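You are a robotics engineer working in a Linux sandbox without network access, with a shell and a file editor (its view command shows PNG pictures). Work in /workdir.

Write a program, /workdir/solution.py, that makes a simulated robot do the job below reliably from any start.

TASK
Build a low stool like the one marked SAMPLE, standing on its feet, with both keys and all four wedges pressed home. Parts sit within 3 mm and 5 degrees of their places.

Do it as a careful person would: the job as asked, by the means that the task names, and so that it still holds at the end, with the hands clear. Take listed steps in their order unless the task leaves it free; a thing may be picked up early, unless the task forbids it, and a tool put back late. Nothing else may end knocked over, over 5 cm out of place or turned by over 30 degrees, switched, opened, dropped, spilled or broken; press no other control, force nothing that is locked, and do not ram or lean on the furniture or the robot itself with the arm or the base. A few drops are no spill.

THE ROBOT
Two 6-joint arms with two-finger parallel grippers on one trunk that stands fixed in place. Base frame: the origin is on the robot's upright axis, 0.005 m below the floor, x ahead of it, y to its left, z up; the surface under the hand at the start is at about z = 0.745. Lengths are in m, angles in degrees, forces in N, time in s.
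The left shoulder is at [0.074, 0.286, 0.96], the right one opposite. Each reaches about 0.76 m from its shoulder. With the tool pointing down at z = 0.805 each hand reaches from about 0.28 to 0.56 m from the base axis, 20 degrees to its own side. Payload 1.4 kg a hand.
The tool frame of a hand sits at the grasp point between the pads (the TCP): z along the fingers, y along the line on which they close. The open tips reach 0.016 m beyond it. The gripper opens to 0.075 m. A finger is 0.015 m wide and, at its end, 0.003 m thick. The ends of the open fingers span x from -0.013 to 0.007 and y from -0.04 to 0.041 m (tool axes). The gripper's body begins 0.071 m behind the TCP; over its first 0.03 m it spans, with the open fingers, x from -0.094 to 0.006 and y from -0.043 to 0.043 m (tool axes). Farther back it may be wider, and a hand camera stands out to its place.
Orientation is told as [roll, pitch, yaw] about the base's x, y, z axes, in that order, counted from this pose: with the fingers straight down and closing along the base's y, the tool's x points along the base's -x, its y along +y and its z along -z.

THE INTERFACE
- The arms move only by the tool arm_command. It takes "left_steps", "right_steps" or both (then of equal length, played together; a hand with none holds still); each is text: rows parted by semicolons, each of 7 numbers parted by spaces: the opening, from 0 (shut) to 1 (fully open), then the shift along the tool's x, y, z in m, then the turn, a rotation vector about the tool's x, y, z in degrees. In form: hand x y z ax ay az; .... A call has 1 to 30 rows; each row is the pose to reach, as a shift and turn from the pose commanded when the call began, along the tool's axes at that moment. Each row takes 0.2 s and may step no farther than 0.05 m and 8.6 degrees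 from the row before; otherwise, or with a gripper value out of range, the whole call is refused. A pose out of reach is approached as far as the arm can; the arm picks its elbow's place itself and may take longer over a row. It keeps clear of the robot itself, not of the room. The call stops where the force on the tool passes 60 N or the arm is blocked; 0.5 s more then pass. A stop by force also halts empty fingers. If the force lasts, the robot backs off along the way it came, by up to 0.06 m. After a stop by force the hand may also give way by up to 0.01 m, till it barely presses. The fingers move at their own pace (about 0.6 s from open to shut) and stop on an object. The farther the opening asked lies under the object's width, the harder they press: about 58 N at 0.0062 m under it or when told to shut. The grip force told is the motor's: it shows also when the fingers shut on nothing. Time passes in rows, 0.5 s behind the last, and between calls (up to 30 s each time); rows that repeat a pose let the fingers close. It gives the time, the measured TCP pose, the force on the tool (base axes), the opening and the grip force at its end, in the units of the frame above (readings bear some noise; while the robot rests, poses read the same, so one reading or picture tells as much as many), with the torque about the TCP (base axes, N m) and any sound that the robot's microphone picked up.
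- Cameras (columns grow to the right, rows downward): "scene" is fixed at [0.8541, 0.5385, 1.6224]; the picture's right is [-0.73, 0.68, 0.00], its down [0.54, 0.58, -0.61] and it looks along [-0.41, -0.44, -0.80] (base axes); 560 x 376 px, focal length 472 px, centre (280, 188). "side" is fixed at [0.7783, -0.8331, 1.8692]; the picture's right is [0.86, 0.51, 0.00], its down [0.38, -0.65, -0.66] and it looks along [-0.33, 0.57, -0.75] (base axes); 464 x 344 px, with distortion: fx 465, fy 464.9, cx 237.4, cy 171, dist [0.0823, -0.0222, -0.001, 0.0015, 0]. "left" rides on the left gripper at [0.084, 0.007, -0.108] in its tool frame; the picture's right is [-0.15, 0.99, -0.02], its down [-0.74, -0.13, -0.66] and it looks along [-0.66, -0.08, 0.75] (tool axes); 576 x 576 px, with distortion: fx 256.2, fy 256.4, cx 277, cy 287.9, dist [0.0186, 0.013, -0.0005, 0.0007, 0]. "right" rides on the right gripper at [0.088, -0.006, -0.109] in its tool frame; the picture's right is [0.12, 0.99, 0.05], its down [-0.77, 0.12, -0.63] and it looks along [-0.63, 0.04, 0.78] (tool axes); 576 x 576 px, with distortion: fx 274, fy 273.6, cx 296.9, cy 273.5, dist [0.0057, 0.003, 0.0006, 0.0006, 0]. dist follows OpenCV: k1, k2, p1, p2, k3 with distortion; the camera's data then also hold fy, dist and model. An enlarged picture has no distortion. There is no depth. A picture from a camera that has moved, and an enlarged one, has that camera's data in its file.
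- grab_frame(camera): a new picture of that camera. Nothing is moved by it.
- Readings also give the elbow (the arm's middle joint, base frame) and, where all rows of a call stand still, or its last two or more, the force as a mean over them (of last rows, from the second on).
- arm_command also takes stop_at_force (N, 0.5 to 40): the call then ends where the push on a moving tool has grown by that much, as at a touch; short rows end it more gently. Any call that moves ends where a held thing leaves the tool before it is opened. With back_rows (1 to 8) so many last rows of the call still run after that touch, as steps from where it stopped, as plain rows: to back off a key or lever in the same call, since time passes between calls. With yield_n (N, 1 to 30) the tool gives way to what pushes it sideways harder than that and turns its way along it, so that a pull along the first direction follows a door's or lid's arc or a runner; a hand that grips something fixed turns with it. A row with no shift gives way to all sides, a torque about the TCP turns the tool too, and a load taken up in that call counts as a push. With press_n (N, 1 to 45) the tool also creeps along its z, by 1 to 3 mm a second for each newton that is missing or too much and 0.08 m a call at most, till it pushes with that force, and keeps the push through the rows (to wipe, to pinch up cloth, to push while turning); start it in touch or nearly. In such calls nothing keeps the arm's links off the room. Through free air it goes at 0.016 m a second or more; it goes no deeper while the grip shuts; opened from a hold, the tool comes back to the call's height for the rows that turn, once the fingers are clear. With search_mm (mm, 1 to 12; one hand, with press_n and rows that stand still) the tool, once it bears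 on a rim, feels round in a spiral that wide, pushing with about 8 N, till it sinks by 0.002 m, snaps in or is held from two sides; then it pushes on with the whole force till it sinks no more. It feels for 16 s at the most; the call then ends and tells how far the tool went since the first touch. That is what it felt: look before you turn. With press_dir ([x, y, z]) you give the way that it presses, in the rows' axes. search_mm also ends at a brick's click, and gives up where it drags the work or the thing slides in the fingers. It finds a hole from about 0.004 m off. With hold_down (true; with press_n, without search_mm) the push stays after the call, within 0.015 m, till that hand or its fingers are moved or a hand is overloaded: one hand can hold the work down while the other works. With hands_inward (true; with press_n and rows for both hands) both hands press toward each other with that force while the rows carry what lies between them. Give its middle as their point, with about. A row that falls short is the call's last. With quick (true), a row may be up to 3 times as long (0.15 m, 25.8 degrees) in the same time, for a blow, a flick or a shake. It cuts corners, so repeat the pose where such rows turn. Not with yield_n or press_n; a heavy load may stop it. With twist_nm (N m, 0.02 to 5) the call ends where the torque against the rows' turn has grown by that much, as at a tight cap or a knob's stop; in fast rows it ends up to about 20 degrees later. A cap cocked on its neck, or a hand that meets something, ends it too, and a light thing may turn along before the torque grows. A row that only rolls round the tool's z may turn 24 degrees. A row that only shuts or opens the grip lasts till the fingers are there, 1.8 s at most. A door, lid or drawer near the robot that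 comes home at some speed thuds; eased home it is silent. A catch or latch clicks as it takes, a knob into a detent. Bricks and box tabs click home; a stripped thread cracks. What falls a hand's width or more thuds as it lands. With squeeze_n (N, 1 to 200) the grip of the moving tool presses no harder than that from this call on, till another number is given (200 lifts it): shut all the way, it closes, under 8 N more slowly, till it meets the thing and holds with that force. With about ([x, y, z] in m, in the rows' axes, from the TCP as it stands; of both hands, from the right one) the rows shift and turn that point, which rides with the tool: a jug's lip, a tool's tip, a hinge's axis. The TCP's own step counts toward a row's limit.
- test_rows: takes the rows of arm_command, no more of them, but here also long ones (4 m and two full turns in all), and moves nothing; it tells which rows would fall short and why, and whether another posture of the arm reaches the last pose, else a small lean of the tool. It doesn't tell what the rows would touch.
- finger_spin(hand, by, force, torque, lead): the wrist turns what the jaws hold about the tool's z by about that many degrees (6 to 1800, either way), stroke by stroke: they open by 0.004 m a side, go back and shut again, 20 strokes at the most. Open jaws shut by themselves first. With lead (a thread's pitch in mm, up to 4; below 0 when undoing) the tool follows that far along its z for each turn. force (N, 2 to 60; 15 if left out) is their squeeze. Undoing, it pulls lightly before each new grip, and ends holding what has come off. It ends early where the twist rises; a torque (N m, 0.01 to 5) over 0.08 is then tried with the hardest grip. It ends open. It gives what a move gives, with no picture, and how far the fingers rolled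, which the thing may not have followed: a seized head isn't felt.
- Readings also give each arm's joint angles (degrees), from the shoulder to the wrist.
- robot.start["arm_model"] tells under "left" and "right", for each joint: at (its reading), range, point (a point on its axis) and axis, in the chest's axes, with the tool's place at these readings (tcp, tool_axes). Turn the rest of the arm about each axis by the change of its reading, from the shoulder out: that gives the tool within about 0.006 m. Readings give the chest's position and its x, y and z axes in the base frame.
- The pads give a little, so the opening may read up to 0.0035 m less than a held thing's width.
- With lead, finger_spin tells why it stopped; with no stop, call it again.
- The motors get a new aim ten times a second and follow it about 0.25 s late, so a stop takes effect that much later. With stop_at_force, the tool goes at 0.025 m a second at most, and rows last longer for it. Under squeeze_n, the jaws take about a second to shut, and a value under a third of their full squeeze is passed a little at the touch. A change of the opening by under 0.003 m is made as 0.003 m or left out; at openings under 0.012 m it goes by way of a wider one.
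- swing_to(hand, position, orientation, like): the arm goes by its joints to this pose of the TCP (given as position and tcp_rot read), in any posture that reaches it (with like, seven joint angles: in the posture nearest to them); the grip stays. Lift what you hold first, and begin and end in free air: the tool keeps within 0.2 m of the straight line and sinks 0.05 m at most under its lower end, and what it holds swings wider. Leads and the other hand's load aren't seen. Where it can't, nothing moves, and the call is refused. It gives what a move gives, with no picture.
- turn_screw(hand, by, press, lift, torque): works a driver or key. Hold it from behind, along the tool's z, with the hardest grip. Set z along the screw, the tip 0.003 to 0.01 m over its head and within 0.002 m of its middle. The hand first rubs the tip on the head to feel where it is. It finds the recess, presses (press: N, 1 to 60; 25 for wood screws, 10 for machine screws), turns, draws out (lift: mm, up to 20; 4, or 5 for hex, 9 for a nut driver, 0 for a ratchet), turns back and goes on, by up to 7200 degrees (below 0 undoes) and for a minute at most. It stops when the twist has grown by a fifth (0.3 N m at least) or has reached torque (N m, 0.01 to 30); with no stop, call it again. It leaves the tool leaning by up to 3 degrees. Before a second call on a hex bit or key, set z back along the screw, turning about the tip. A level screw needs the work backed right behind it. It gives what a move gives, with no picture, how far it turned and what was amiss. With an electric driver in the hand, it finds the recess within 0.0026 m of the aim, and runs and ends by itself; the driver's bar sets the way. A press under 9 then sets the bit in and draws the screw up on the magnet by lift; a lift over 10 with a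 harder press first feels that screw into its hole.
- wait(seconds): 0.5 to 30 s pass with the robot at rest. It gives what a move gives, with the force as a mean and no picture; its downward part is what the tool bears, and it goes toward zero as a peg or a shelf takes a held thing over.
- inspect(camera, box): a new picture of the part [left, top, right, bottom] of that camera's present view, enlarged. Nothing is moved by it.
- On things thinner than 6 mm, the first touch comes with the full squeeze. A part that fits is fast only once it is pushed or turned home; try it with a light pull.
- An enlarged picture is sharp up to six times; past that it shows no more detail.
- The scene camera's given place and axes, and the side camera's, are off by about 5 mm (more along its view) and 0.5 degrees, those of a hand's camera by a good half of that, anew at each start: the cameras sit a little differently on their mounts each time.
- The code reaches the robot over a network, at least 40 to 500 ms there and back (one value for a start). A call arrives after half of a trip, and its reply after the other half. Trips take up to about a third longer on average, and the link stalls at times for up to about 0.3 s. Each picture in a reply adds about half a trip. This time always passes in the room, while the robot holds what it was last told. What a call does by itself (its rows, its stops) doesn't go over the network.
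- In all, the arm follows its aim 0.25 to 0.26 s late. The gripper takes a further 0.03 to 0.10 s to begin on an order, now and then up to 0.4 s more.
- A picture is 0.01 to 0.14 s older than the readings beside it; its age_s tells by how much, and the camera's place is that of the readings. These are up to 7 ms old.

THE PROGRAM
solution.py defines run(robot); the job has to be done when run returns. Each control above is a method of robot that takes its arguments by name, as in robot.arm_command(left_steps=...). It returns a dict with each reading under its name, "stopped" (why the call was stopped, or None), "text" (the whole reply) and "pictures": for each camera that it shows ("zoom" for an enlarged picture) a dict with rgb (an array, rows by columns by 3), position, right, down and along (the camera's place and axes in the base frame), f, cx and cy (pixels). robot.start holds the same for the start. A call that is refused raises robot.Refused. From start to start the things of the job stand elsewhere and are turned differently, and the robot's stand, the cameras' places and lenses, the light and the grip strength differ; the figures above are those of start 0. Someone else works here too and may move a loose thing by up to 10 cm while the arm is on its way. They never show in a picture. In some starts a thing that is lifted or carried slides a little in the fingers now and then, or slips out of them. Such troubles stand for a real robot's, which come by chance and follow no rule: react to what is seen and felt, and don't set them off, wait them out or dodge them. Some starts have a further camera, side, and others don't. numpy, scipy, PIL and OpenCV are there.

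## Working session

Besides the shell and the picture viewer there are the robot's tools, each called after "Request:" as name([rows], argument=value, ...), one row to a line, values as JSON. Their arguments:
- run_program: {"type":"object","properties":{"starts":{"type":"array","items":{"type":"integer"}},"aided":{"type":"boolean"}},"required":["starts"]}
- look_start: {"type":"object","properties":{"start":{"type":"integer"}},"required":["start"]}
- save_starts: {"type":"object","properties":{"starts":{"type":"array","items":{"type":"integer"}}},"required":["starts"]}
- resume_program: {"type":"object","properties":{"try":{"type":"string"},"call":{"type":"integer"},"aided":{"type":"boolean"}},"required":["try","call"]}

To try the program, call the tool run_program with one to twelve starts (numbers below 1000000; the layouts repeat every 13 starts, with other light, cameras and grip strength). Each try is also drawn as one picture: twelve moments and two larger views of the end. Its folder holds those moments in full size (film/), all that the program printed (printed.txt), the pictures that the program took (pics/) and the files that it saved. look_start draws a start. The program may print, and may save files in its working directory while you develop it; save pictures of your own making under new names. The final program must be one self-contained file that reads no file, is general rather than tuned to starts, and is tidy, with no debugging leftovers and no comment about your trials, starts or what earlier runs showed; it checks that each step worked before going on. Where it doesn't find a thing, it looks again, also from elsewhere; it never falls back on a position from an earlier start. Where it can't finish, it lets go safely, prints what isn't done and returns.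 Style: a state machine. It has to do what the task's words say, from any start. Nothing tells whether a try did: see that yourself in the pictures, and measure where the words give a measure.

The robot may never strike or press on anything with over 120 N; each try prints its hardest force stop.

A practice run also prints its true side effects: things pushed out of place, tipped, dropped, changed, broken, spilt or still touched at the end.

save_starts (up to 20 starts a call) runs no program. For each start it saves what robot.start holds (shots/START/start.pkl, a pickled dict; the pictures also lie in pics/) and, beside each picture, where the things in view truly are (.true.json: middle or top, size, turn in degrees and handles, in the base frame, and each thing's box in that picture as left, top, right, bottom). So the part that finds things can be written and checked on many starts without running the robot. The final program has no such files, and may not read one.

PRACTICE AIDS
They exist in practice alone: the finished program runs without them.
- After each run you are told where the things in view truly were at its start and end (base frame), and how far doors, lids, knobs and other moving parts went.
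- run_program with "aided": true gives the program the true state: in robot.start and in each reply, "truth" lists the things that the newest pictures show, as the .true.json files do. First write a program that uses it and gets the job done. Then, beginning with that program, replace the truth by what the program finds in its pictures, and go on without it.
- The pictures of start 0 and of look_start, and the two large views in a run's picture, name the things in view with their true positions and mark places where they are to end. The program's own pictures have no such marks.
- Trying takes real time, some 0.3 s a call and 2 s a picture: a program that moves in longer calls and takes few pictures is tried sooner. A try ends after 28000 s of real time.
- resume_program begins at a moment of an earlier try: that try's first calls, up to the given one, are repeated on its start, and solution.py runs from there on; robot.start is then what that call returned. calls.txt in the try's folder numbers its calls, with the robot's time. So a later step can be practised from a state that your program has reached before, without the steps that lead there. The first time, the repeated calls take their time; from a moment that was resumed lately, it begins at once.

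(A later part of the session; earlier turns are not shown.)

```bash
cd /workdir && cat src/d_vision.py
```

```text
# ----------------------------------------------------------------------------
# Pictures and the scene estimate
# ----------------------------------------------------------------------------


def camera_pose(data):
    u, _, vt = np.linalg.svd(np.column_stack([data["right"], data["down"], data["along"]]))
    return pose(data["position"], u @ vt)


def lookup(image, points):
    """Bilinear values of an image at an array of (column, row) points."""
    grid = points.reshape(len(points), -1, 2).astype(np.float32)
    values = [cv2.remap(image, part, None, cv2.INTER_LINEAR, borderMode=cv2.BORDER_REPLICATE)
              for part in np.array_split(grid, len(grid) // 30000 + 1)]
    return np.concatenate(values).reshape(points.shape[:-1] + image.shape[2:])


class View:
    """A picture without distortion, tied to the node of its camera."""

    def __init__(self, data, camera):
        self.camera = camera
        self.focal = np.array([data["f"], data.get("fy", data["f"])], float)
        self.centre = np.array([data["cx"], data["cy"]], float) - 0.5
        rgb = np.ascontiguousarray(data["rgb"])
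        if data.get("dist") is not None:
            K = np.array([[self.focal[0], 0, self.centre[0]], [0, self.focal[1], self.centre[1]], [0, 0, 1]])
            rgb = cv2.undistort(rgb, K, np.asarray(data["dist"], float))
        self.rgb = rgb
        self.size = np.array(rgb.shape[1::-1])
        red, green, blue = np.moveaxis(rgb.astype(np.float32), 2, 0)
        self.colour = np.dstack([(red + green + blue) / 3, 1.5 * (red - green), 0.7 * (green - blue)])
        # High on wood and low on the bench, whatever the exposure and the colour cast.
        self.wood = 3.0 * np.log((red + 25) / (green + 25)) + 0.6 * np.log(red + 25)
        self._slopes = {}

    def project(self, points):
        """Pixels of points given in the camera's own axes."""
        return self.centre + self.focal * points[..., :2] / np.maximum(points[..., 2:], 1e-3)

    def rays(self, pixels):
        return np.concatenate([(pixels - self.centre) / self.focal, np.ones(pixels.shape[:-1] + (1,))], -1)

    def inside(self, pixels, margin=0.0):
        return np.all((pixels >= margin) & (pixels <= self.size - 1 - margin), axis=-1)

    def slopes(self, blur):
        """Steps of woodiness and of brightness along columns and rows, at a blur in pixels."""
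        if blur not in self._slopes:
            layers = cv2.GaussianBlur(np.dstack([self.wood, np.log(self.colour[..., 0] + 25)]), (0, 0), blur)
            steps = [cv2.Sobel(layers, cv2.CV_32F, dx, 1 - dx, ksize=3) * (2.5 * blur / 8) for dx in (1, 0)]
            self._slopes[blur] = np.dstack(steps)
        return self._slopes[blur]


class Node:
    """A frame in the scene, posed against its parent; with a shape, it is a thing whose place is known."""

    def __init__(self, kind, parent, T, shape=None, stuff=None):
        self.kind, self.parent, self.T, self.shape, self.stuff = kind, parent, T, shape, stuff
        self.slot, self.basis = None, np.eye(6)

    @property
    def tracked(self):
        return self.shape is not None and self.stuff != "robot"

    def world(self):
        return self.T if self.parent is None else self.parent.world() @ self.T

    def chain(self):
        return [self] + ([] if self.parent is None else self.parent.chain())


class Marks:
    """Points on the visible edges of things in one view, as arrays of equal length."""

    def __init__(self, **arrays):
        self.__dict__.update(arrays)

    def __len__(self):
        return len(self.pixel)

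    def __getitem__(self, which):
        return Marks(**{name: values[which] for name, values in self.__dict__.items()})


class Scene:
    """The poses of things, hands and cameras and the parts' scale, with their joint covariance."""

    def __init__(self, scale, scale_spread):
        self.nodes = []
        self.scale = scale
        self.values = np.zeros(1)
        self.cov = np.array([[scale_spread ** 2]])

    # -- bookkeeping ---------------------------------------------------------

    def reserve(self, spreads):
        """Add plain unknowns to the estimate and return their slots."""
        start = len(self.cov)
        self.cov = np.pad(self.cov, (0, len(spreads)))
        self.cov[start:, start:] = np.diag(np.square(spreads))
        self.values = np.pad(self.values, (0, len(spreads)))
        return np.arange(start, len(self.cov))

    @staticmethod
    def spread(millimetres, degrees):
        return np.r_[np.broadcast_to(millimetres, 3) / 1000, np.radians(np.broadcast_to(degrees, 3))]

    def add(self, node, millimetres=None, degrees=None):
        if millimetres is not None:
            node.slot = self.reserve(self.spread(millimetres, degrees))
        self.nodes.append(node)
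        return node

    def loosen(self, node, millimetres, degrees, axes=None):
        """Allow that a node has moved along and about its own axes, or those of some pose."""
        R = np.eye(3) if axes is None else node.world()[:3, :3].T @ axes[:3, :3]
        root = np.kron(np.eye(2), R) * self.spread(millimetres, degrees)
        self.cov[np.ix_(node.slot, node.slot)] += root @ root.T

    def reset(self, node, parent, T, millimetres, degrees, axes=None):
        """Forget what was known of a node and pose it afresh."""
        node.parent, node.T = parent, T
        self.cov[node.slot, :] = self.cov[:, node.slot] = 0
        self.loosen(node, millimetres, degrees, axes)

    def family(self, root):
        return [node for node in self.nodes if root in node.chain()]

    def size_of(self, node):
        return 1.0 if node.stuff == "robot" else self.scale

    def solid(self, node, T=None):
        return Solid(node.shape, self.size_of(node), node.world() if T is None else T)

    def snapshot(self):
        return [node.T for node in self.nodes], self.scale, self.values

    def restore(self, base, step=None):
        poses, self.scale, self.values = base
        if step is not None:
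            self.scale, self.values = self.scale + step[0], self.values + step
        for node, T in zip(self.nodes, poses):
            if step is not None and node.slot is not None:
                twist = node.basis @ step[node.slot]
                T = T @ pose(twist[:3], turned(twist[3:]))
            node.T = T

    def motion(self, node, points):
        """How points fixed to a node move in the world with each unknown."""
        result = np.zeros((len(points), 3, len(self.cov)))
        for link in node.chain():
            if link.slot is not None:
                T = link.world()
                swept = np.cross(T[:3, :3].T, (points - T[:3, 3])[:, None]).transpose(0, 2, 1)
                result[:, :, link.slot] = T[:3, :3] @ link.basis[:3] + swept @ link.basis[3:]
        return result

    def doubt(self, node, other, point=None):
        """The standard deviation, in metres, of a point of one node as seen from another."""
        points = np.array([node.world()[:3, 3] if point is None else point])
        J = (self.motion(node, points) - self.motion(other, points))[0]
        return math.sqrt(max(np.linalg.eigvalsh(J @ self.cov @ J.T)[-1], 0.0))

    # -- what a view should show ---------------------------------------------

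    def cast(self, view, pixels):
        """Depth, index of the thing (-1 for none) and surface normal behind each pixel."""
        camera = view.camera.world()
        rays = view.rays(pixels) @ camera[:3, :3].T
        lengths = np.linalg.norm(rays, axis=1)
        depth, owner = np.full(len(rays), np.inf), np.full(len(rays), -1)
        normal = np.tile(Z, (len(rays), 1))
        for index, node in enumerate(self.nodes):
            if node.shape is None:
                continue
            T, size = node.world(), self.size_of(node)
            offset = apply(T, node.shape.middle * size) - camera[:3, 3]
            reach = offset @ offset - (node.shape.radius * size) ** 2
            near = np.flatnonzero((rays @ offset / lengths > math.sqrt(max(reach, 0))) | (reach < 0))
            if len(near):
                t, n = node.shape.cast(apply(inv(T), camera[:3, 3]) / size, rays[near] @ T[:3, :3] / size)
                first = t < depth[near]
                hit = near[first]
                depth[hit], owner[hit], normal[hit] = t[first], index, n[first] @ T[:3, :3].T
        return depth, owner, normal

    def marks(self, view, spacing=6.0):
        """Sample the edges that the view should show, with their response to the unknowns."""
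        camera = view.camera.world()
        back = inv(camera)
        owner, edge, where, points, heading = [], [], [], [], []
        for index, node in enumerate(self.nodes):
            if not node.tracked:
                continue
            ends = apply(back @ node.world(), node.shape.edges * self.size_of(node))
            pixels = view.project(ends)
            lengths = np.linalg.norm(pixels[:, 1] - pixels[:, 0], axis=1)
            shown = np.all((pixels.max(1) > 0) & (pixels.min(1) < view.size), axis=1) & (ends[..., 2].max(1) > 0.03)
            counts = np.where(shown & (lengths > 3), np.clip(lengths / spacing, 1, 150), 0).astype(int)
            which = np.repeat(np.arange(len(ends)), counts)
            t = (np.arange(len(which)) - np.repeat(np.cumsum(counts) - counts, counts) + 0.5) / counts[which]
            owner.append(np.full(len(which), index))
            edge.append(which)
            where.append(t)
            heading.append(ends[which, 1] - ends[which, 0])
            points.append(ends[which, 0] + t[:, None] * heading[-1])
        m = Marks(owner=np.concatenate(owner), edge=np.concatenate(edge), where=np.concatenate(where),
                  point=np.vstack(points), heading=np.vstack(heading), pixel=view.project(np.vstack(points)))
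        m = m[view.inside(m.pixel, 5) & (m.point[:, 2] > 0.03)]
        m = m[self.cast(view, m.pixel)[0] > m.point[:, 2] - 0.0006]
        m.tangent = view.project(m.point + 1e-3 * m.heading) - m.pixel
        m.tangent /= np.linalg.norm(m.tangent, axis=1, keepdims=True)
        m.normal = m.tangent[:, ::-1] * (-1, 1)
        m = self._classify(view, m)
        world = apply(camera, m.point)
        lens = np.zeros((len(m), 2, 3))
        lens[:, 0, 0], lens[:, 1, 1] = view.focal[:, None] / m.point[:, 2]
        lens[:, :, 2] = -(m.pixel - view.centre) / m.point[:, 2:]
        moved = -self.motion(view.camera, world)
        for index in np.unique(m.owner):
            node, own = self.nodes[index], m.owner == index
            moved[own] += self.motion(node, world[own])
            moved[own, :, 0] = (world[own] - node.world()[:3, 3]) / self.scale
        m.flow = lens @ camera[:3, :3].T @ moved
        m.across = np.einsum("ni,nij->nj", m.normal, m.flow)
        return m

    def _classify(self, view, m):
        """Keep the marks that part two unlike surfaces; say which side is wood or lit."""
        offsets = np.array([-2.5, -0.4, 0.4, 2.5])[:, None, None]
        depth, owner, normal = self.cast(view, (m.pixel + offsets * m.normal).reshape(-1, 2))
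        depth, owner, normal = depth.reshape(4, -1), owner.reshape(4, -1), normal.reshape(4, -1, 3)
        stuff = np.array([node.stuff for node in self.nodes] + ["bench"], object)[owner]
        alike = (owner[:-1] == owner[1:]) & (np.sum(normal[:-1] * normal[1:], axis=2) > 0.9)
        steady = alike | ((owner[:-1] == owner[1:]) & (stuff[1:] == "robot"))
        jump = np.abs(np.minimum(depth[1], 9) - np.minimum(depth[2], 9)) > 0.004
        m.wood = (stuff[2] == "wood") * 1.0 - (stuff[1] == "wood")
        lit = normal[2, :, 2] - normal[1, :, 2]
        m.lit = np.where((stuff[1] == stuff[2]) & ~jump & (np.abs(lit) > 0.5), np.sign(lit), 0.0)
        m.clean = steady[0] & steady[2]
        masked = (stuff == "robot") & (depth < m.point[:, 2])
        return m[(~alike[1] | jump) & ~masked.any(0)]

    # -- coarse search -------------------------------------------------------

    @staticmethod
    def _scores(view, m, shifts, blur):
        """How well each set of shifted marks lies on steps of the picture."""
        pixels = m.pixel + shifts
        slopes = lookup(view.slopes(blur), pixels)
        across = slopes[..., :2] * m.normal[:, :1] + slopes[..., 2:] * m.normal[:, 1:]
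        along = slopes[..., :2] * m.tangent[:, :1] + slopes[..., 2:] * m.tangent[:, 1:]
        outline = across[..., 0] * m.wood
        outline = (outline - 0.5 * np.abs(along[..., 0])) / (np.abs(outline) + np.abs(along[..., 0]) + 0.35)
        crease = np.abs(across[..., 1]) * np.where(across[..., 1] * m.lit < 0, 0.4, 1.0)
        crease = 0.6 * (crease - 0.7 * np.abs(along[..., 1])) / (crease + np.abs(along[..., 1]) + 0.15)
        return np.sum(np.where(m.wood != 0, outline, crease) * view.inside(pixels), axis=1)

    def search(self, view, m, cov):
        """The step of the unknowns, within their covariance, that lays the marks best on the picture."""
        m = m[np.unique(np.linspace(0, len(m) - 1, 260).astype(int))]
        variances, axes = np.linalg.eigh(cov)
        root = axes * np.sqrt(np.maximum(variances, 0))
        _, gains, modes = np.linalg.svd(m.across @ root / math.sqrt(len(m)), full_matrices=False)
        count = min(6, int(np.sum(gains > 0.5)))
        if count == 0 or gains[0] < 0.9:
            return np.zeros(len(cov))
        gains, basis = gains[:count], root @ modes[:count].T
        flow = (m.flow @ basis).reshape(-1, count).T.astype(np.float32)

        def rate(guesses, blur):
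            shifts = (guesses.astype(np.float32) @ flow).reshape(len(guesses), -1, 2)
            return self._scores(view, m, shifts, blur) / len(m) - 0.003 * np.sum(guesses ** 2, axis=1)

        blur = 1.5
        while np.prod(2 * np.round(2.8 * gains / (1.3 * blur)) + 1) > 3000:
            blur *= 2
        reaches = np.round(2.8 * gains / (1.3 * blur)).astype(int)
        grid = np.array(list(itertools.product(*[range(-r, r + 1) for r in reaches])), float)
        order = np.argsort(-rate(grid * 1.3 * blur / gains, blur))
        seeds = []
        for cell in grid[order[:60]]:
            if len(seeds) < 4 and all(np.abs(cell - other).max() > 1 for other in seeds):
                seeds.append(cell)
        guesses = np.array(seeds + [np.zeros(count)]) * 1.3 * blur / gains
        moves = np.vstack([np.zeros(count), np.eye(count), -np.eye(count)]) / gains
        while True:
            for stride in (0.8, 0.8, 0.8, 0.4, 0.4, 0.4):
                tried = guesses[:, None] + moves * stride * blur
                rates = rate(tried.reshape(-1, count), blur).reshape(len(guesses), -1)
                gain = np.maximum(rates - rates[:, :1], 0)
                merged = guesses + (gain / np.maximum(gain.max(1, keepdims=True), 1e-9)) @ moves * stride * blur
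                tried = np.concatenate([tried, merged[:, None]], axis=1)
                rates = np.column_stack([rates, rate(merged, blur)])
                guesses = tried[np.arange(len(guesses)), rates.argmax(1)]
            if blur <= 1.5:
                return basis @ guesses[rates.max(1).argmax()]
            blur /= 2

    # -- fine fit ------------------------------------------------------------

    @staticmethod
    def match(view, m, reach):
        """For each mark, the offset of the likeliest step across it, and how marked that step is."""
        steps = np.arange(-reach - 1.5, reach + 1.6, 0.5)
        line = m.pixel[:, None] + steps[:, None] * m.normal[:, None]
        colour = np.mean([lookup(view.colour, line + k * m.tangent[:, None]) for k in (-2, -1, 0, 1, 2)], axis=0)
        change = colour[:, 4:] + colour[:, 3:-1] - colour[:, 1:-3] - colour[:, :-4]
        steps = steps[2:-2]
        size = np.linalg.norm(change, axis=2)
        contrast = size / (colour[:, 2:-2, 0] + 30)
        woody = lookup(view.wood, line[:, 4:]) - lookup(view.wood, line[:, :-4])
        sense = np.where(woody * m.wood[:, None] < 0, 0.15, 1.0) * np.where(change[..., 0] * m.lit[:, None] < 0, 0.4, 1.0)
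        peak = np.pad((size[:, 1:-1] >= size[:, :-2]) & (size[:, 1:-1] > size[:, 2:]), ((0, 0), (1, 1)))
        strength = peak * sense * contrast ** 2 / (contrast ** 2 + 0.2 ** 2)
        best = np.clip((strength * np.exp(-0.5 * (steps / (0.5 * reach)) ** 2)).argmax(1), 1, len(steps) - 2)
        rows = np.arange(len(m))
        before, at, after = (size[rows, best + k] for k in (-1, 0, 1))
        fraction = np.clip(0.5 * (before - after) / np.minimum(before - 2 * at + after, -1e-6), -0.5, 0.5)
        return steps[best] + 0.5 * fraction, strength[rows, best]

    def _weights(self, view, m, strength):
        """The information of each mark; marks along one edge share their errors."""
        _, line, counts = np.unique(m.owner * 1000 + m.edge, return_inverse=True, return_counts=True)
        variance = 0.3 ** 2 + (0.00012 * view.focal[0] / m.point[:, 2]) ** 2
        return strength * np.where(m.clean, 1.0, 0.25) / variance / np.maximum(counts[line] / 3, 1)

    def _solve(self, views, base, step, reaches, skip=()):
        """Iterate the fit from a step; return the new step and the information gained."""
        for reach in reaches:
            self.restore(base, step)
            rows = []
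            for view in views:
                m = self.marks(view)
                m = m[~np.isin(m.owner, skip)]
                if len(m):
                    offset, strength = self.match(view, m, reach)
                    rows.append((m.across, offset, self._weights(view, m, strength)))
            if not rows:
                return step, np.zeros_like(self.cov)
            J, offset, weight = (np.concatenate(column) for column in zip(*rows))
            target = offset + J @ step
            for width in (0.5 * reach, 0.35 * reach, 0.25 * reach):
                robust = weight / (1 + ((target - J @ step) / max(width, 0.7)) ** 2) ** 2
                information = J.T @ (J * robust[:, None])
                step = self.cov @ np.linalg.solve(np.eye(len(step)) + information @ self.cov, J.T @ (robust * target))
        return step, information

    def agreement(self, views):
        """For each thing in view: the share of its marks that lie on a step, and their number."""
        tally = {}
        for view in views:
            m = self.marks(view)
            if len(m):
                offset, strength = self.match(view, m, 3.0)
                slack = np.maximum(1.0, 0.0003 * view.focal[0] / m.point[:, 2])
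                good = (np.abs(offset) < slack) & (strength > 0.2)
                weight = np.where(m.wood != 0, 1.0, 0.4) * np.where(m.clean, 1.0, 0.4)
                for index in np.unique(m.owner):
                    own = m.owner == index
                    tally[index] = tally.get(index, 0) + np.array([weight[own] @ good[own], weight[own].sum()])
        return {self.nodes[index]: (good / total, total) for index, (good, total) in tally.items()}

    def fit(self, views):
        """Update the estimate from pictures taken at one moment; return the agreement of each thing."""
        base, step, cov = self.snapshot(), np.zeros(len(self.cov)), self.cov.copy()
        for view in views:
            step, cov = self._lock_on(view, base, step, cov)
        step, information = self._solve(views, base, step, (5.0, 3.0))
        self.restore(base, step)
        report = self.agreement(views)
        doubted = [self.nodes.index(node) for node, (share, _) in report.items() if share < 0.45]
        if doubted:
            step, information = self._solve(views, base, step, (3.0,), doubted)
            self.restore(base, step)
        cov = self.cov @ np.linalg.inv(np.eye(len(step)) + information @ self.cov)
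        self.cov = (cov + cov.T) / 2
        return report

    def _lock_on(self, view, base, step, cov):
        """Search for all things together, then for one after the other, each narrowing the next search."""
        self.restore(base, step)
        m = self.marks(view)
        if len(m) < 8:
            return step, cov
        own = [node.slot for node in view.camera.chain() if node.slot is not None]
        shared = np.concatenate(own)
        camera_only = cov[:, shared] @ np.linalg.pinv(cov[np.ix_(shared, shared)], hermitian=True) @ cov[shared]
        jump = self.search(view, m, camera_only)
        if jump.any():
            step = step + jump
            cov = self._narrowed(cov, m.across, 1 / (len(m) * 4.0 ** 2 / 6))
            self.restore(base, step)
            m = self.marks(view)
        start = step
        things, counts = np.unique(m.owner, return_counts=True)
        for index in things[np.argsort(-counts)]:
            part = m[m.owner == index]
            part.pixel = part.pixel + part.flow @ (step - start)
            if len(part) < 6:
                continue
            jump = self.search(view, part, cov)
            if jump.any():
                if self._scores(view, part, (part.flow @ jump)[None], 1.5)[0] > 0.2 * len(part):
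                    step = step + jump
                    cov = self._narrowed(cov, part.across, 1 / (len(part) * 1.5 ** 2 / 6))
        return step, cov

    @staticmethod
    def _narrowed(cov, J, weight):
        cov = cov @ np.linalg.inv(np.eye(len(cov)) + weight * J.T @ J @ cov)
        return (cov + cov.T) / 2
```

```bash
cd /workdir && cat src/e_arm.py src/f_rig.py
```

```text
# ----------------------------------------------------------------------------
# The arms. The left one is the mirror image of the right one.
# ----------------------------------------------------------------------------

JOINT_LIMITS = np.array([[-148, 173], [-88, 118], [2, 175], [-88, 88], [2, 178], [-118, 118]], float)
JOINT_AXES = (Z, Y, Y, Y, X, Y)
JOINT_PLACES = np.array([(0.06, -0.3, 0.96), (0.02, 0, 0), (0, 0, 0.264), (-0.06, 0, 0.245), (0, 0, 0.074), (0, 0, 0)])
FLANGE = pose((0.044, 0.1663, 0), np.array([[1, 0, 0], [0, 0, 1], [0, -1, 0]], float))
MIRROR = np.diag([1.0, -1.0, 1.0, 1.0])
FULL_OPENING = 0.075
# How far a joint trails its command through friction, and the link its motor through play (degrees).
FRICTION = np.array([0.08, 0.24, 0.08, 0.42, 0.52, 0.55])
BACKLASH = np.array([0.14, 0.08, 0.04, 0.09, 0.17, 0.17])
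STIFFNESS = np.array([360.0, 360.0, 370.0, 21.0, 21.0, 21.0])
FLEX = 4000.0  # newtons per metre by which the links bend beyond what the motors read
WANDER = np.array([0.1, 0.12, 0.12, 0.2, 0.15, 0.15])


def joint_frames(hand, q):
    """The frames behind the six joints, then the tool's."""
    frames, T = [], np.eye(4)
    for place, (i, j), angle in zip(JOINT_PLACES, ((0, 1), (2, 0), (2, 0), (2, 0), (1, 2), (2, 0)), np.radians(q)):
        step = pose(place)
        step[i, i] = step[j, j] = math.cos(angle)
        step[j, i], step[i, j] = math.sin(angle), -math.sin(angle)
        T = T @ step
        frames.append(T)
    frames = np.array(frames + [T @ FLANGE])
    return MIRROR @ frames @ MIRROR if hand == "left" else frames


def forward(hand, q):
    return joint_frames(hand, q)[-1]


def jacobian(hand, q, point):
    """Shift of a point on the tool (m) and turn of the tool (rad) per radian of each joint."""
    frames = joint_frames(hand, q)
    axes = np.array([T[:3, :3] @ (axis * (-1, 1, -1) if hand == "left" else axis) for T, axis in zip(frames, JOINT_AXES)])
    return np.hstack([np.cross(axes, point - frames[:6, :3, 3]), axes]).T


def inverse(hand, T):
    """The elbow-up joint angles for a tool pose or a stack of them, whatever the limits; NaN beyond the arm's length."""
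    if hand == "left":
        T = MIRROR @ T @ MIRROR
    x_axis, z_axis = T[..., :3, 0], T[..., :3, 2]
    wx, wy, wz = np.moveaxis(T[..., :3, 3] - 0.044 * x_axis - 0.1663 * z_axis - JOINT_PLACES[0], -1, 0)
    swing = np.arctan2(wy, wx)
    c, s = np.cos(swing), np.sin(swing)
    (xo, xs), (zo, zs) = ((c * v[..., 0] + s * v[..., 1], c * v[..., 1] - s * v[..., 0]) for v in (x_axis, z_axis))
    side = np.arccos(np.clip(zs, -1, 1))
    pitch = np.arctan2(zo, z_axis[..., 2]) % (2 * math.pi)
    c, s = np.cos(pitch), np.sin(pitch)
    roll = np.arctan2(xs * np.sin(side) - (s * xo + c * x_axis[..., 2]) * zs, c * xo - s * x_axis[..., 2])
    out, up = np.hypot(wx, wy) - 0.02 - 0.074 * s, wz - 0.074 * c
    upper, fore = 0.264, math.hypot(0.06, 0.245)
    cosine = (out * out + up * up - upper * upper - fore * fore) / (2 * upper * fore)
    bend = np.arccos(np.where(np.abs(cosine) > 1, np.nan, cosine))
    shoulder = np.arctan2(out, up) - np.arctan2(fore * np.sin(bend), upper + fore * cosine)
    elbow = bend + math.atan2(0.06, 0.245)
    return np.degrees(np.stack([swing, shoulder, elbow, pitch - shoulder - elbow, side, roll], -1))


def leeway(q):
    """Degrees to the nearest joint limit, the stretched elbow and a folded wrist counting as limits."""
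    limits = np.minimum(q - JOINT_LIMITS[:, 0], JOINT_LIMITS[:, 1] - q).min(-1)
    result = np.minimum(limits, np.minimum((q[..., 2] - 28) / 2, 68 - np.abs(q[..., 4] - 90)))
    return np.where(np.isnan(result), -99.0, result)


def strain(hand, T):
    """A cost for tool poses that grows toward the arm's limits and is infinite close to them."""
    room = leeway(inverse(hand, T))
    return np.where(room > 3.5, 30 / np.maximum(room, 1) ** 1.5, np.inf)


def tool_pose(p, yaw=0.0, tilt=0.0, roll=0.0):
    """Fingers down, turned by yaw, then leaning forward by tilt and sideways by roll."""
    return pose(p, rot(Z, yaw) @ rot(Y, -tilt) @ rot(X, roll) @ DOWN)


class Arm:
    """One arm: where it truly is, learnt from its camera, and commands that allow for its friction."""

    def __init__(self, robot, scene, hand):
        self.robot, self.scene, self.hand = robot, scene, hand
        self.errors = scene.reserve(np.radians([1.2, 1.2, 1.5, 1.8, 2.0, 2.2]))
        self.wander = scene.reserve(np.radians(WANDER))
        self.tool = scene.add(Node(hand + " tool", None, np.eye(4)))
        self.tool.slot = np.r_[self.errors, self.wander]
        self.mount = inv(self.read_pose(robot.start)) @ camera_pose(robot.start["pictures"][hand])
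        self.camera = scene.add(Node(hand, self.tool, self.mount), 3.0, 0.35)
        self.palm = scene.add(Node(hand + " palm", self.tool, np.eye(4), palm_shape(self.mount), "robot"))
        self.fingers = [scene.add(Node(hand + " finger", self.tool, np.eye(4), finger_shape(side), "robot"))
                        for side in (1, -1)]
        self.links = [scene.add(Node(hand + " link", None, np.eye(4), shape, "robot")) for shape in link_shapes()]
        self.q = np.delete(np.array(robot.start[hand + "_joint angles"], float), 2)
        self.lean, self.lead = np.zeros(6), np.zeros(6)
        self.aim = self.q.copy()
        self.grip, self.width, self.force = 1.0, FULL_OPENING, np.zeros(3)
        self.load, self.gripped = None, 0.0
        self.sense(robot.start)

    def read_pose(self, reply):
        turn = Rotation.from_euler("xyz", reply[self.hand + "_tcp_rot"], degrees=True).as_matrix()
        return pose(reply[self.hand + "_position"], turn @ DOWN)

    def sense(self, reply):
        self.width = reply[self.hand + "_width"]
        self.force = np.array(reply.get(self.hand + "_mean force", reply[self.hand + "_ft_force"]), float)
        q = inverse(self.hand, self.read_pose(reply))
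        listed = np.delete(np.array(reply[self.hand + "_joint angles"], float), 2)
        self.locate(q if np.abs(q - listed).max() < 0.5 else listed)

    def sense_picture(self, data):
        """A hand's picture carries a newer reading of that hand."""
        q = inverse(self.hand, camera_pose(data) @ inv(self.mount))
        if np.abs(q - self.q).max() < 3:
            self.locate(q)

    def locate(self, q):
        """Pose the arm's nodes from read joint angles; what has moved is known less well."""
        scene = self.scene
        keep = np.exp(-np.abs(q - self.q) / 3.0 - 0.02)
        scene.values = scene.values.copy()
        scene.values[self.wander] *= keep
        scene.cov[self.wander, :] *= keep[:, None]
        scene.cov[:, self.wander] *= keep
        scene.cov[self.wander, self.wander] += (1 - keep ** 2) * np.radians(WANDER) ** 2
        self.q = q
        true = q + self.error()
        frames = joint_frames(self.hand, true)
        T = self.tool.T = frames[-1]
        local = np.kron(np.eye(2), T[:3, :3].T) @ jacobian(self.hand, true, T[:3, 3])
        self.tool.basis = np.hstack([local, local])
        for link, frame in zip(self.links, frames[1:4]):
            link.T = frame
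        gap = self.width if self.load is None else self.gripped
        for finger, side in zip(self.fingers, (1, -1)):
            finger.T = pose((0, side * gap / 2, 0))

    def error(self, lean=None):
        """True joint angles less read ones."""
        values = self.scene.values
        return np.degrees(values[self.errors] + values[self.wander]) - BACKLASH * (self.lean if lean is None else lean)

    def joints(self):
        return self.q + self.error()

    def trim(self, gain=1.0):
        """At rest in free air: correct the reckoned command by the reading."""
        self.aim = self.aim + gain * (self.q + FRICTION * self.lean - self.aim)

    def yielding(self, force, point):
        """The angles by which the command must lead the joints for a point of the tool to push with a force."""
        return np.degrees(jacobian(self.hand, self.joints(), point)[:3].T @ force / STIFFNESS)

    def hand_bodies(self, tools, opening):
        """The hand's solids at a stack of tool poses, each with the extra room that it should get."""
        for finger, side in zip(self.fingers, (1, -1)):
            yield Solid(finger.shape, 1.0, tools @ pose((0, side * opening / 2, 0))), 0.0
        yield Solid(self.palm.shape, 1.0, tools), 0.003

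    def bodies(self, path, opening, carried=()):
        """The same for the whole arm and its load along a path of joint angles."""
        frames = np.array([joint_frames(self.hand, q) for q in path])
        yield from self.hand_bodies(frames[:, -1], opening)
        for shape, size, T in carried:
            yield Solid(shape, size, frames[:, -1] @ T), 0.0
        for index, link in enumerate(self.links):
            yield Solid(link.shape, 1.0, frames[:, index + 1]), 0.008

    def solids(self, q, opening):
        return [Solid(shape, size, T[0]) for (shape, size, T), _ in self.bodies([q], opening)]

    def rows(self, path, leads=()):
        """Rows that take the true joints along a path, the command leading them by some angles."""
        last, at = self.aim, self.joints()
        rows = []
        for q, self.lead in itertools.zip_longest(path, leads, fillvalue=np.zeros(6)):
            self.lean = np.clip(self.lean + (q - at) / (0.25 * FRICTION), -1, 1)
            at = q
            aim = q - self.error() + FRICTION * self.lean + self.lead
            aim = np.clip(aim, JOINT_LIMITS[:, 0] + 0.3, JOINT_LIMITS[:, 1] - 0.3)
            rows += [(step, self.lean) for step in self._steps(last, aim)]
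            last = aim
        return rows

    def _steps(self, start, goal):
        """Joint angles from start to goal, close enough together for a row each."""
        for count in itertools.count(int(np.abs(goal - start).max() / 9.0) + 1):
            steps = np.linspace(start, goal, count + 1)
            tools = [forward(self.hand, q) for q in steps]
            if all(distance(A, B) < 0.045 and angle_between(A, B) < 7.8 for A, B in zip(tools, tools[1:])):
                return steps[1:]

    def text(self, rows):
        origin = inv(forward(self.hand, self.aim))
        steps = [origin @ forward(self.hand, aim) for aim, _ in rows]
        return "; ".join(" ".join("%.6f" % v for v in (self.grip, *T[:3, 3], *np.degrees(rotvec(T)))) for T in steps)


# ----------------------------------------------------------------------------
# The robot as a whole: looking, and moving without touching what it shouldn't
# ----------------------------------------------------------------------------


TOUCH = 10.0  # an upward force beyond what the joints' friction makes up


class Setback(Exception):
    """A step didn't go as planned; the job takes stock and tries again."""


def straight(hand, A, B, step):
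    """Joint angles along the straight way from one tool pose to another, or None if it leaves the reach."""
    count = int(max(distance(A, B), angle_between(A, B) * 0.004) / step) + 1
    path = inverse(hand, np.array([blend(A, B, t) for t in np.arange(1, count + 1) / count]))
    return path if leeway(path).min() > -2 else None


def between(hand, start, goal, step=0.015):
    """Evenly spaced joint angles from start to goal."""
    span = np.abs(goal - start) @ np.radians([0.55, 0.5, 0.4, 0.3, 0.25, 0.15])
    return np.linspace(start, goal, int(span / step) + 2)[1:]


def displaced(hand, q, shift):
    """Joint angles that shift the tool, leaning it outward if its reach calls for that."""
    frames = joint_frames(hand, q)
    axis = np.cross(unit((frames[-1, :3, 3] - frames[0, :3, 3]) * (1, 1, 0)), Z)
    for tilt in (0, 15, 30, 45):
        moved = inverse(hand, pose(frames[-1, :3, 3] + shift, rot(axis, tilt) @ frames[-1, :3, :3]))
        if leeway(moved) > 2:
            return moved
    return q


class Rig:
    def __init__(self, robot):
        self.robot = robot
        self.scene = Scene(0.96, 0.03)
        self.bench = self.scene.add(Node("bench", None, pose((0, 0, 0.74))), (0.001, 0.001, 10), 0.001)
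        self.arms = {hand: Arm(robot, self.scene, hand) for hand in HANDS}
        self.cameras = {hand: arm.camera for hand, arm in self.arms.items()}
        for name, data in robot.start["pictures"].items():
            if name not in HANDS:
                self.cameras[name] = self.scene.add(Node(name, None, camera_pose(data)), (5, 5, 8), 0.5)
        self.fixed_cameras = [name for name in self.cameras if name not in HANDS]
        self.trunk = Solid(trunk_shape(), 1.0, np.eye(4))
        self.random = np.random.default_rng(1)

    # -- looking -------------------------------------------------------------

    def picture(self, name, point=None, span=0.1):
        """A view from a camera; with a point, enlarged to show a span around it."""
        if point is None:
            data = self.robot.grab_frame(camera=name)["pictures"][name]
        else:
            lens = self.robot.start["pictures"][name]
            size = np.array(lens["rgb"].shape[1::-1])
            x, y, depth = apply(inv(self.cameras[name].world()), point)
            depth = max(depth, 0.03)
            half = size / 2 * np.clip(span * lens["f"] / depth / size.min(), 1 / 6, 0.95)
            middle = np.clip((lens["cx"] + lens["f"] * x / depth, lens["cy"] + lens["f"] * y / depth), half, size - half)
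            corners = [int(v) for v in (*(middle - half), *(middle + half))]
            data = self.robot.inspect(camera=name, box=corners)["pictures"]["zoom"]
        if name in self.arms:
            self.arms[name].sense_picture(data)
        return View(data, self.cameras[name])

    def sees(self, name, point, span):
        """Whether a camera has a view of what lies round a point, with no arm in the way."""
        view = View(self.robot.start["pictures"][name], self.cameras[name])
        around = point + span / 5 * np.vstack([np.eye(3), -np.eye(3)])
        local = apply(inv(view.camera.world()), around)
        pixels = view.project(local)
        return np.sum(view.inside(pixels, 5) & (local[:, 2] > 0.03) & (self.scene.cast(view, pixels)[0] > local[:, 2] - span / 2)) >= 2

    def fit(self, views, suspects=(), loosen=None):
        """Fit the scene to some views; a suspect is taken to have moved only if that clearly suits them better."""
        scene = self.scene
        before, prior = scene.snapshot(), scene.cov.copy()
        report = scene.fit(views)
        for node in suspects:
            share, weight = report.get(node, (1, 0))
            if share < 0.93:
                after, cov = scene.snapshot(), scene.cov
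                scene.restore(before)
                scene.cov = prior.copy()
                loosen(node)
                wider = scene.cov.copy()
                other = scene.fit(views)
                if DEBUG: DEBUG.moved(self,node,report,other,after)
                if other.get(node, (0, 0))[0] > share + 0.04 + 1.5 / weight:
                    report, prior = other, wider
                else:
                    scene.restore(after)
                    scene.cov = cov
        for arm in self.arms.values():
            arm.locate(arm.q)
        return report

    # -- room ----------------------------------------------------------------

    def floor(self):
        return self.bench.T[2, 3]

    def things(self, without=()):
        """The solids of all things that no hand carries, but for some."""
        away = set(without) | {arm.tool for arm in self.arms.values()}
        return [self.scene.solid(node) for node in self.scene.nodes
                if node.shape is not None and node.stuff != "robot" and away.isdisjoint(node.chain())]

    def carried(self, arm):
        """The solids that ride with a hand, in its tool's axes."""
        return [self.scene.solid(node, inv(arm.tool.T) @ node.world()) for node in self.scene.nodes
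                if node.tracked and arm.tool in node.chain()]

    def partner(self, arm):
        """The solids of the other arm and of what it carries."""
        other = self.arms["left" if arm.hand == "right" else "right"]
        loads = [Solid(shape, size, other.tool.T @ T) for shape, size, T in self.carried(other)]
        return other.solids(other.joints(), other.width) + loads

    def room(self, arm, path, opening, obstacles, carried=(), limit=0.02):
        """The gap between an arm and the obstacles, the bench and the trunk at each of some joint angles."""
        result = np.full(len(path), limit)
        for body, extra in arm.bodies(path, opening, carried):
            others = obstacles if body.shape is arm.links[0].shape else obstacles + [self.trunk]
            gaps = np.minimum(clearances(body, others, limit + extra), heights(body) - self.floor())
            result = np.minimum(result, gaps - extra)
        return result

    def route(self, arm, goal):
        """Joint angles that lead an arm freely to a goal, or None."""
        hand, start = arm.hand, arm.joints()
        obstacles, carried = self.things() + self.partner(arm), self.carried(arm)
        opening = arm.gripped if arm.load else max(arm.width, arm.grip * FULL_OPENING)
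        ends = [forward(hand, q) for q in (start, goal)]
        at_ends = self.room(arm, [start, goal], opening, obstacles, carried, 0.03)

        def is_free(a, b, margin):
            path = between(hand, a, b)
            for part in (path[2::5], path):
                tools = [forward(hand, q) for q in part]
                need = np.min([[gap - 0.002 + 0.15 * distance(T, end) for T in tools] for gap, end in zip(at_ends, ends)], axis=0)
                if len(part) and np.any(self.room(arm, part, opening, obstacles, carried, margin) < np.minimum(need, margin) - 1e-6):
                    return False
            return True

        for margin in (0.025, 0.012):
            for level in min(T[2, 3] for T in ends) + np.array([0, 0.04, 0.08, 0.12, 0.17, 0.22, 0.28]):
                stops = [displaced(hand, q, (level - T[2, 3]) * Z) for q, T in zip((start, goal), ends) if level > T[2, 3]]
                legs = sorted(itertools.pairwise([start, *stops, goal]), key=lambda leg: -np.abs(leg[1] - leg[0]).sum())
                if all(is_free(a, b, margin) for a, b in legs):
                    return stops + [goal]
            shifts = self.random.normal((0, 0, 0.07), (0.06, 0.06, 0.05), (24, 3))
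            exits = [[far for far in (displaced(hand, q, shift) for shift in shifts) if is_free(q, far, margin)] or [q]
                     for q in (start, goal)]
            for attempt in range(50):
                first, last = (self.random.choice(options) for options in exits)
                middle = (first + last) / 2 + (attempt > 20) * self.random.normal((0, -20, 5, 0, 0, 0), (15, 15, 20, 20, 10, 30))
                if leeway(middle) > 2 and is_free(first, middle, margin) and is_free(middle, last, margin):
                    return [first, middle, last, goal]
        return None

    # -- moving --------------------------------------------------------------

    def sense(self, reply):
        for arm in self.arms.values():
            arm.sense(reply)

    def play(self, plans, hold=0, **options):
        """Send each arm's rows, then hold the last ones; a stop on the way is a setback."""
        count = max(map(len, plans.values())) + hold
        for first in range(0, count, 30):
            span = range(first, min(first + 30, count))
            parts = {arm: [rows[min(i, len(rows) - 1)] for i in span] for arm, rows in plans.items()}
            reply = self.robot.arm_command(**{arm.hand + "_steps": arm.text(rows) for arm, rows in parts.items()}, **options)
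            self.sense(reply)
            for arm, rows in parts.items():
                arm.aim, arm.lean = (arm.q, 0 * arm.lean) if reply["stopped"] else rows[-1]
            if reply["stopped"]:
                raise Setback(reply["stopped"])

    def travel(self, arm, T):
        """Take a tool through free air to a pose."""
        goal = inverse(arm.hand, T)
        stops = self.route(arm, goal) if leeway(goal) > 0 else None
        if stops is None:
            raise Setback("no free way for the %s arm" % arm.hand)
        self.play({arm: arm.rows([q for stop in stops for q in (stop, stop)])}, 2)
        arm.trim(0.8)

    def line(self, arm, poses, step, leads=()):
        """Rows that take a tool straight through some poses."""
        legs = [straight(arm.hand, A, B, step) for A, B in zip([arm.tool.T, *poses], poses)]
        if any(leg is None for leg in legs):
            raise Setback("a pose is beyond the %s arm's reach" % arm.hand)
        leads = itertools.pairwise([arm.lead, *(leads or np.zeros((len(legs), 6)))])
        return arm.rows(np.vstack(legs), np.vstack([np.linspace(*pair, len(leg) + 1)[1:] for pair, leg in zip(leads, legs)]))

    def glide(self, arm, *poses, step=0.012, leads=()):
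        self.play({arm: self.line(arm, poses, step, leads)}, 2)

    def glide_both(self, goals, step):
        """Move both tools straight to their poses, arriving together."""
        plans = {arm: self.line(arm, [T], step) for arm, T in goals.items()}
        count = max(map(len, plans.values()))
        self.play({arm: [rows[i * len(rows) // count] for i in range(count)] for arm, rows in plans.items()}, 2)

    def settle(self, arm, T, tolerance, points=None, tries=4):
        """In free air, repeat a move till the tool, or what it brings to some points, is within a tolerance."""
        points = np.atleast_2d(T[:3, 3] if points is None else points)
        for attempt in range(tries):
            if arm.force[2] > TOUCH:
                raise Setback("the %s hand bears on something" % arm.hand)
            arm.trim(1 / (attempt + 1.6))
            miss = np.linalg.norm(apply(arm.tool.T @ inv(T), points) - points, axis=1).max()
            if miss < tolerance and angle_between(arm.tool.T, T) < 0.8:
                return
            self.glide(arm, T)

    def press(self, arm, point, limit, farthest):
        """Bear down step by step, not sideways, till the force reaches a limit or the tool has sunk a distance."""
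        start, idle, force = arm.tool.T, arm.force[2], 0.0
        for _ in range(30):
            sunk = start[2, 3] - arm.tool.T[2, 3]
            if force > limit or sunk - force / FLEX > farthest:
                break
            self.glide(arm, lifted(start, -sunk - 0.004), step=0.002, leads=[arm.yielding(-force * Z, point)])
            force = max(arm.force[2] - idle, 0.0)
            if DEBUG: print('      press sunk %.1f force %s'%(1000*(start[2, 3] - arm.tool.T[2, 3]),arm.force),'side',(arm.tool.T-start)[:2,3]*1000)
        return force

    def relax(self, arm):
        """Take the load off a tool without moving it."""
        for rebound in (0.35, 0.0):
            goal = arm.q + rebound * (arm.q - arm.aim)
            self.play({arm: [(aim, 0 * arm.lean) for aim in np.linspace(arm.aim, goal, 5)[1:]]}, 2)
        arm.lead = np.zeros(6)

    def set_grip(self, arm, opening, hold=3):
        arm.grip = min(1.0, opening / FULL_OPENING)
        self.play({arm: [(arm.aim, arm.lean)]}, hold)
```

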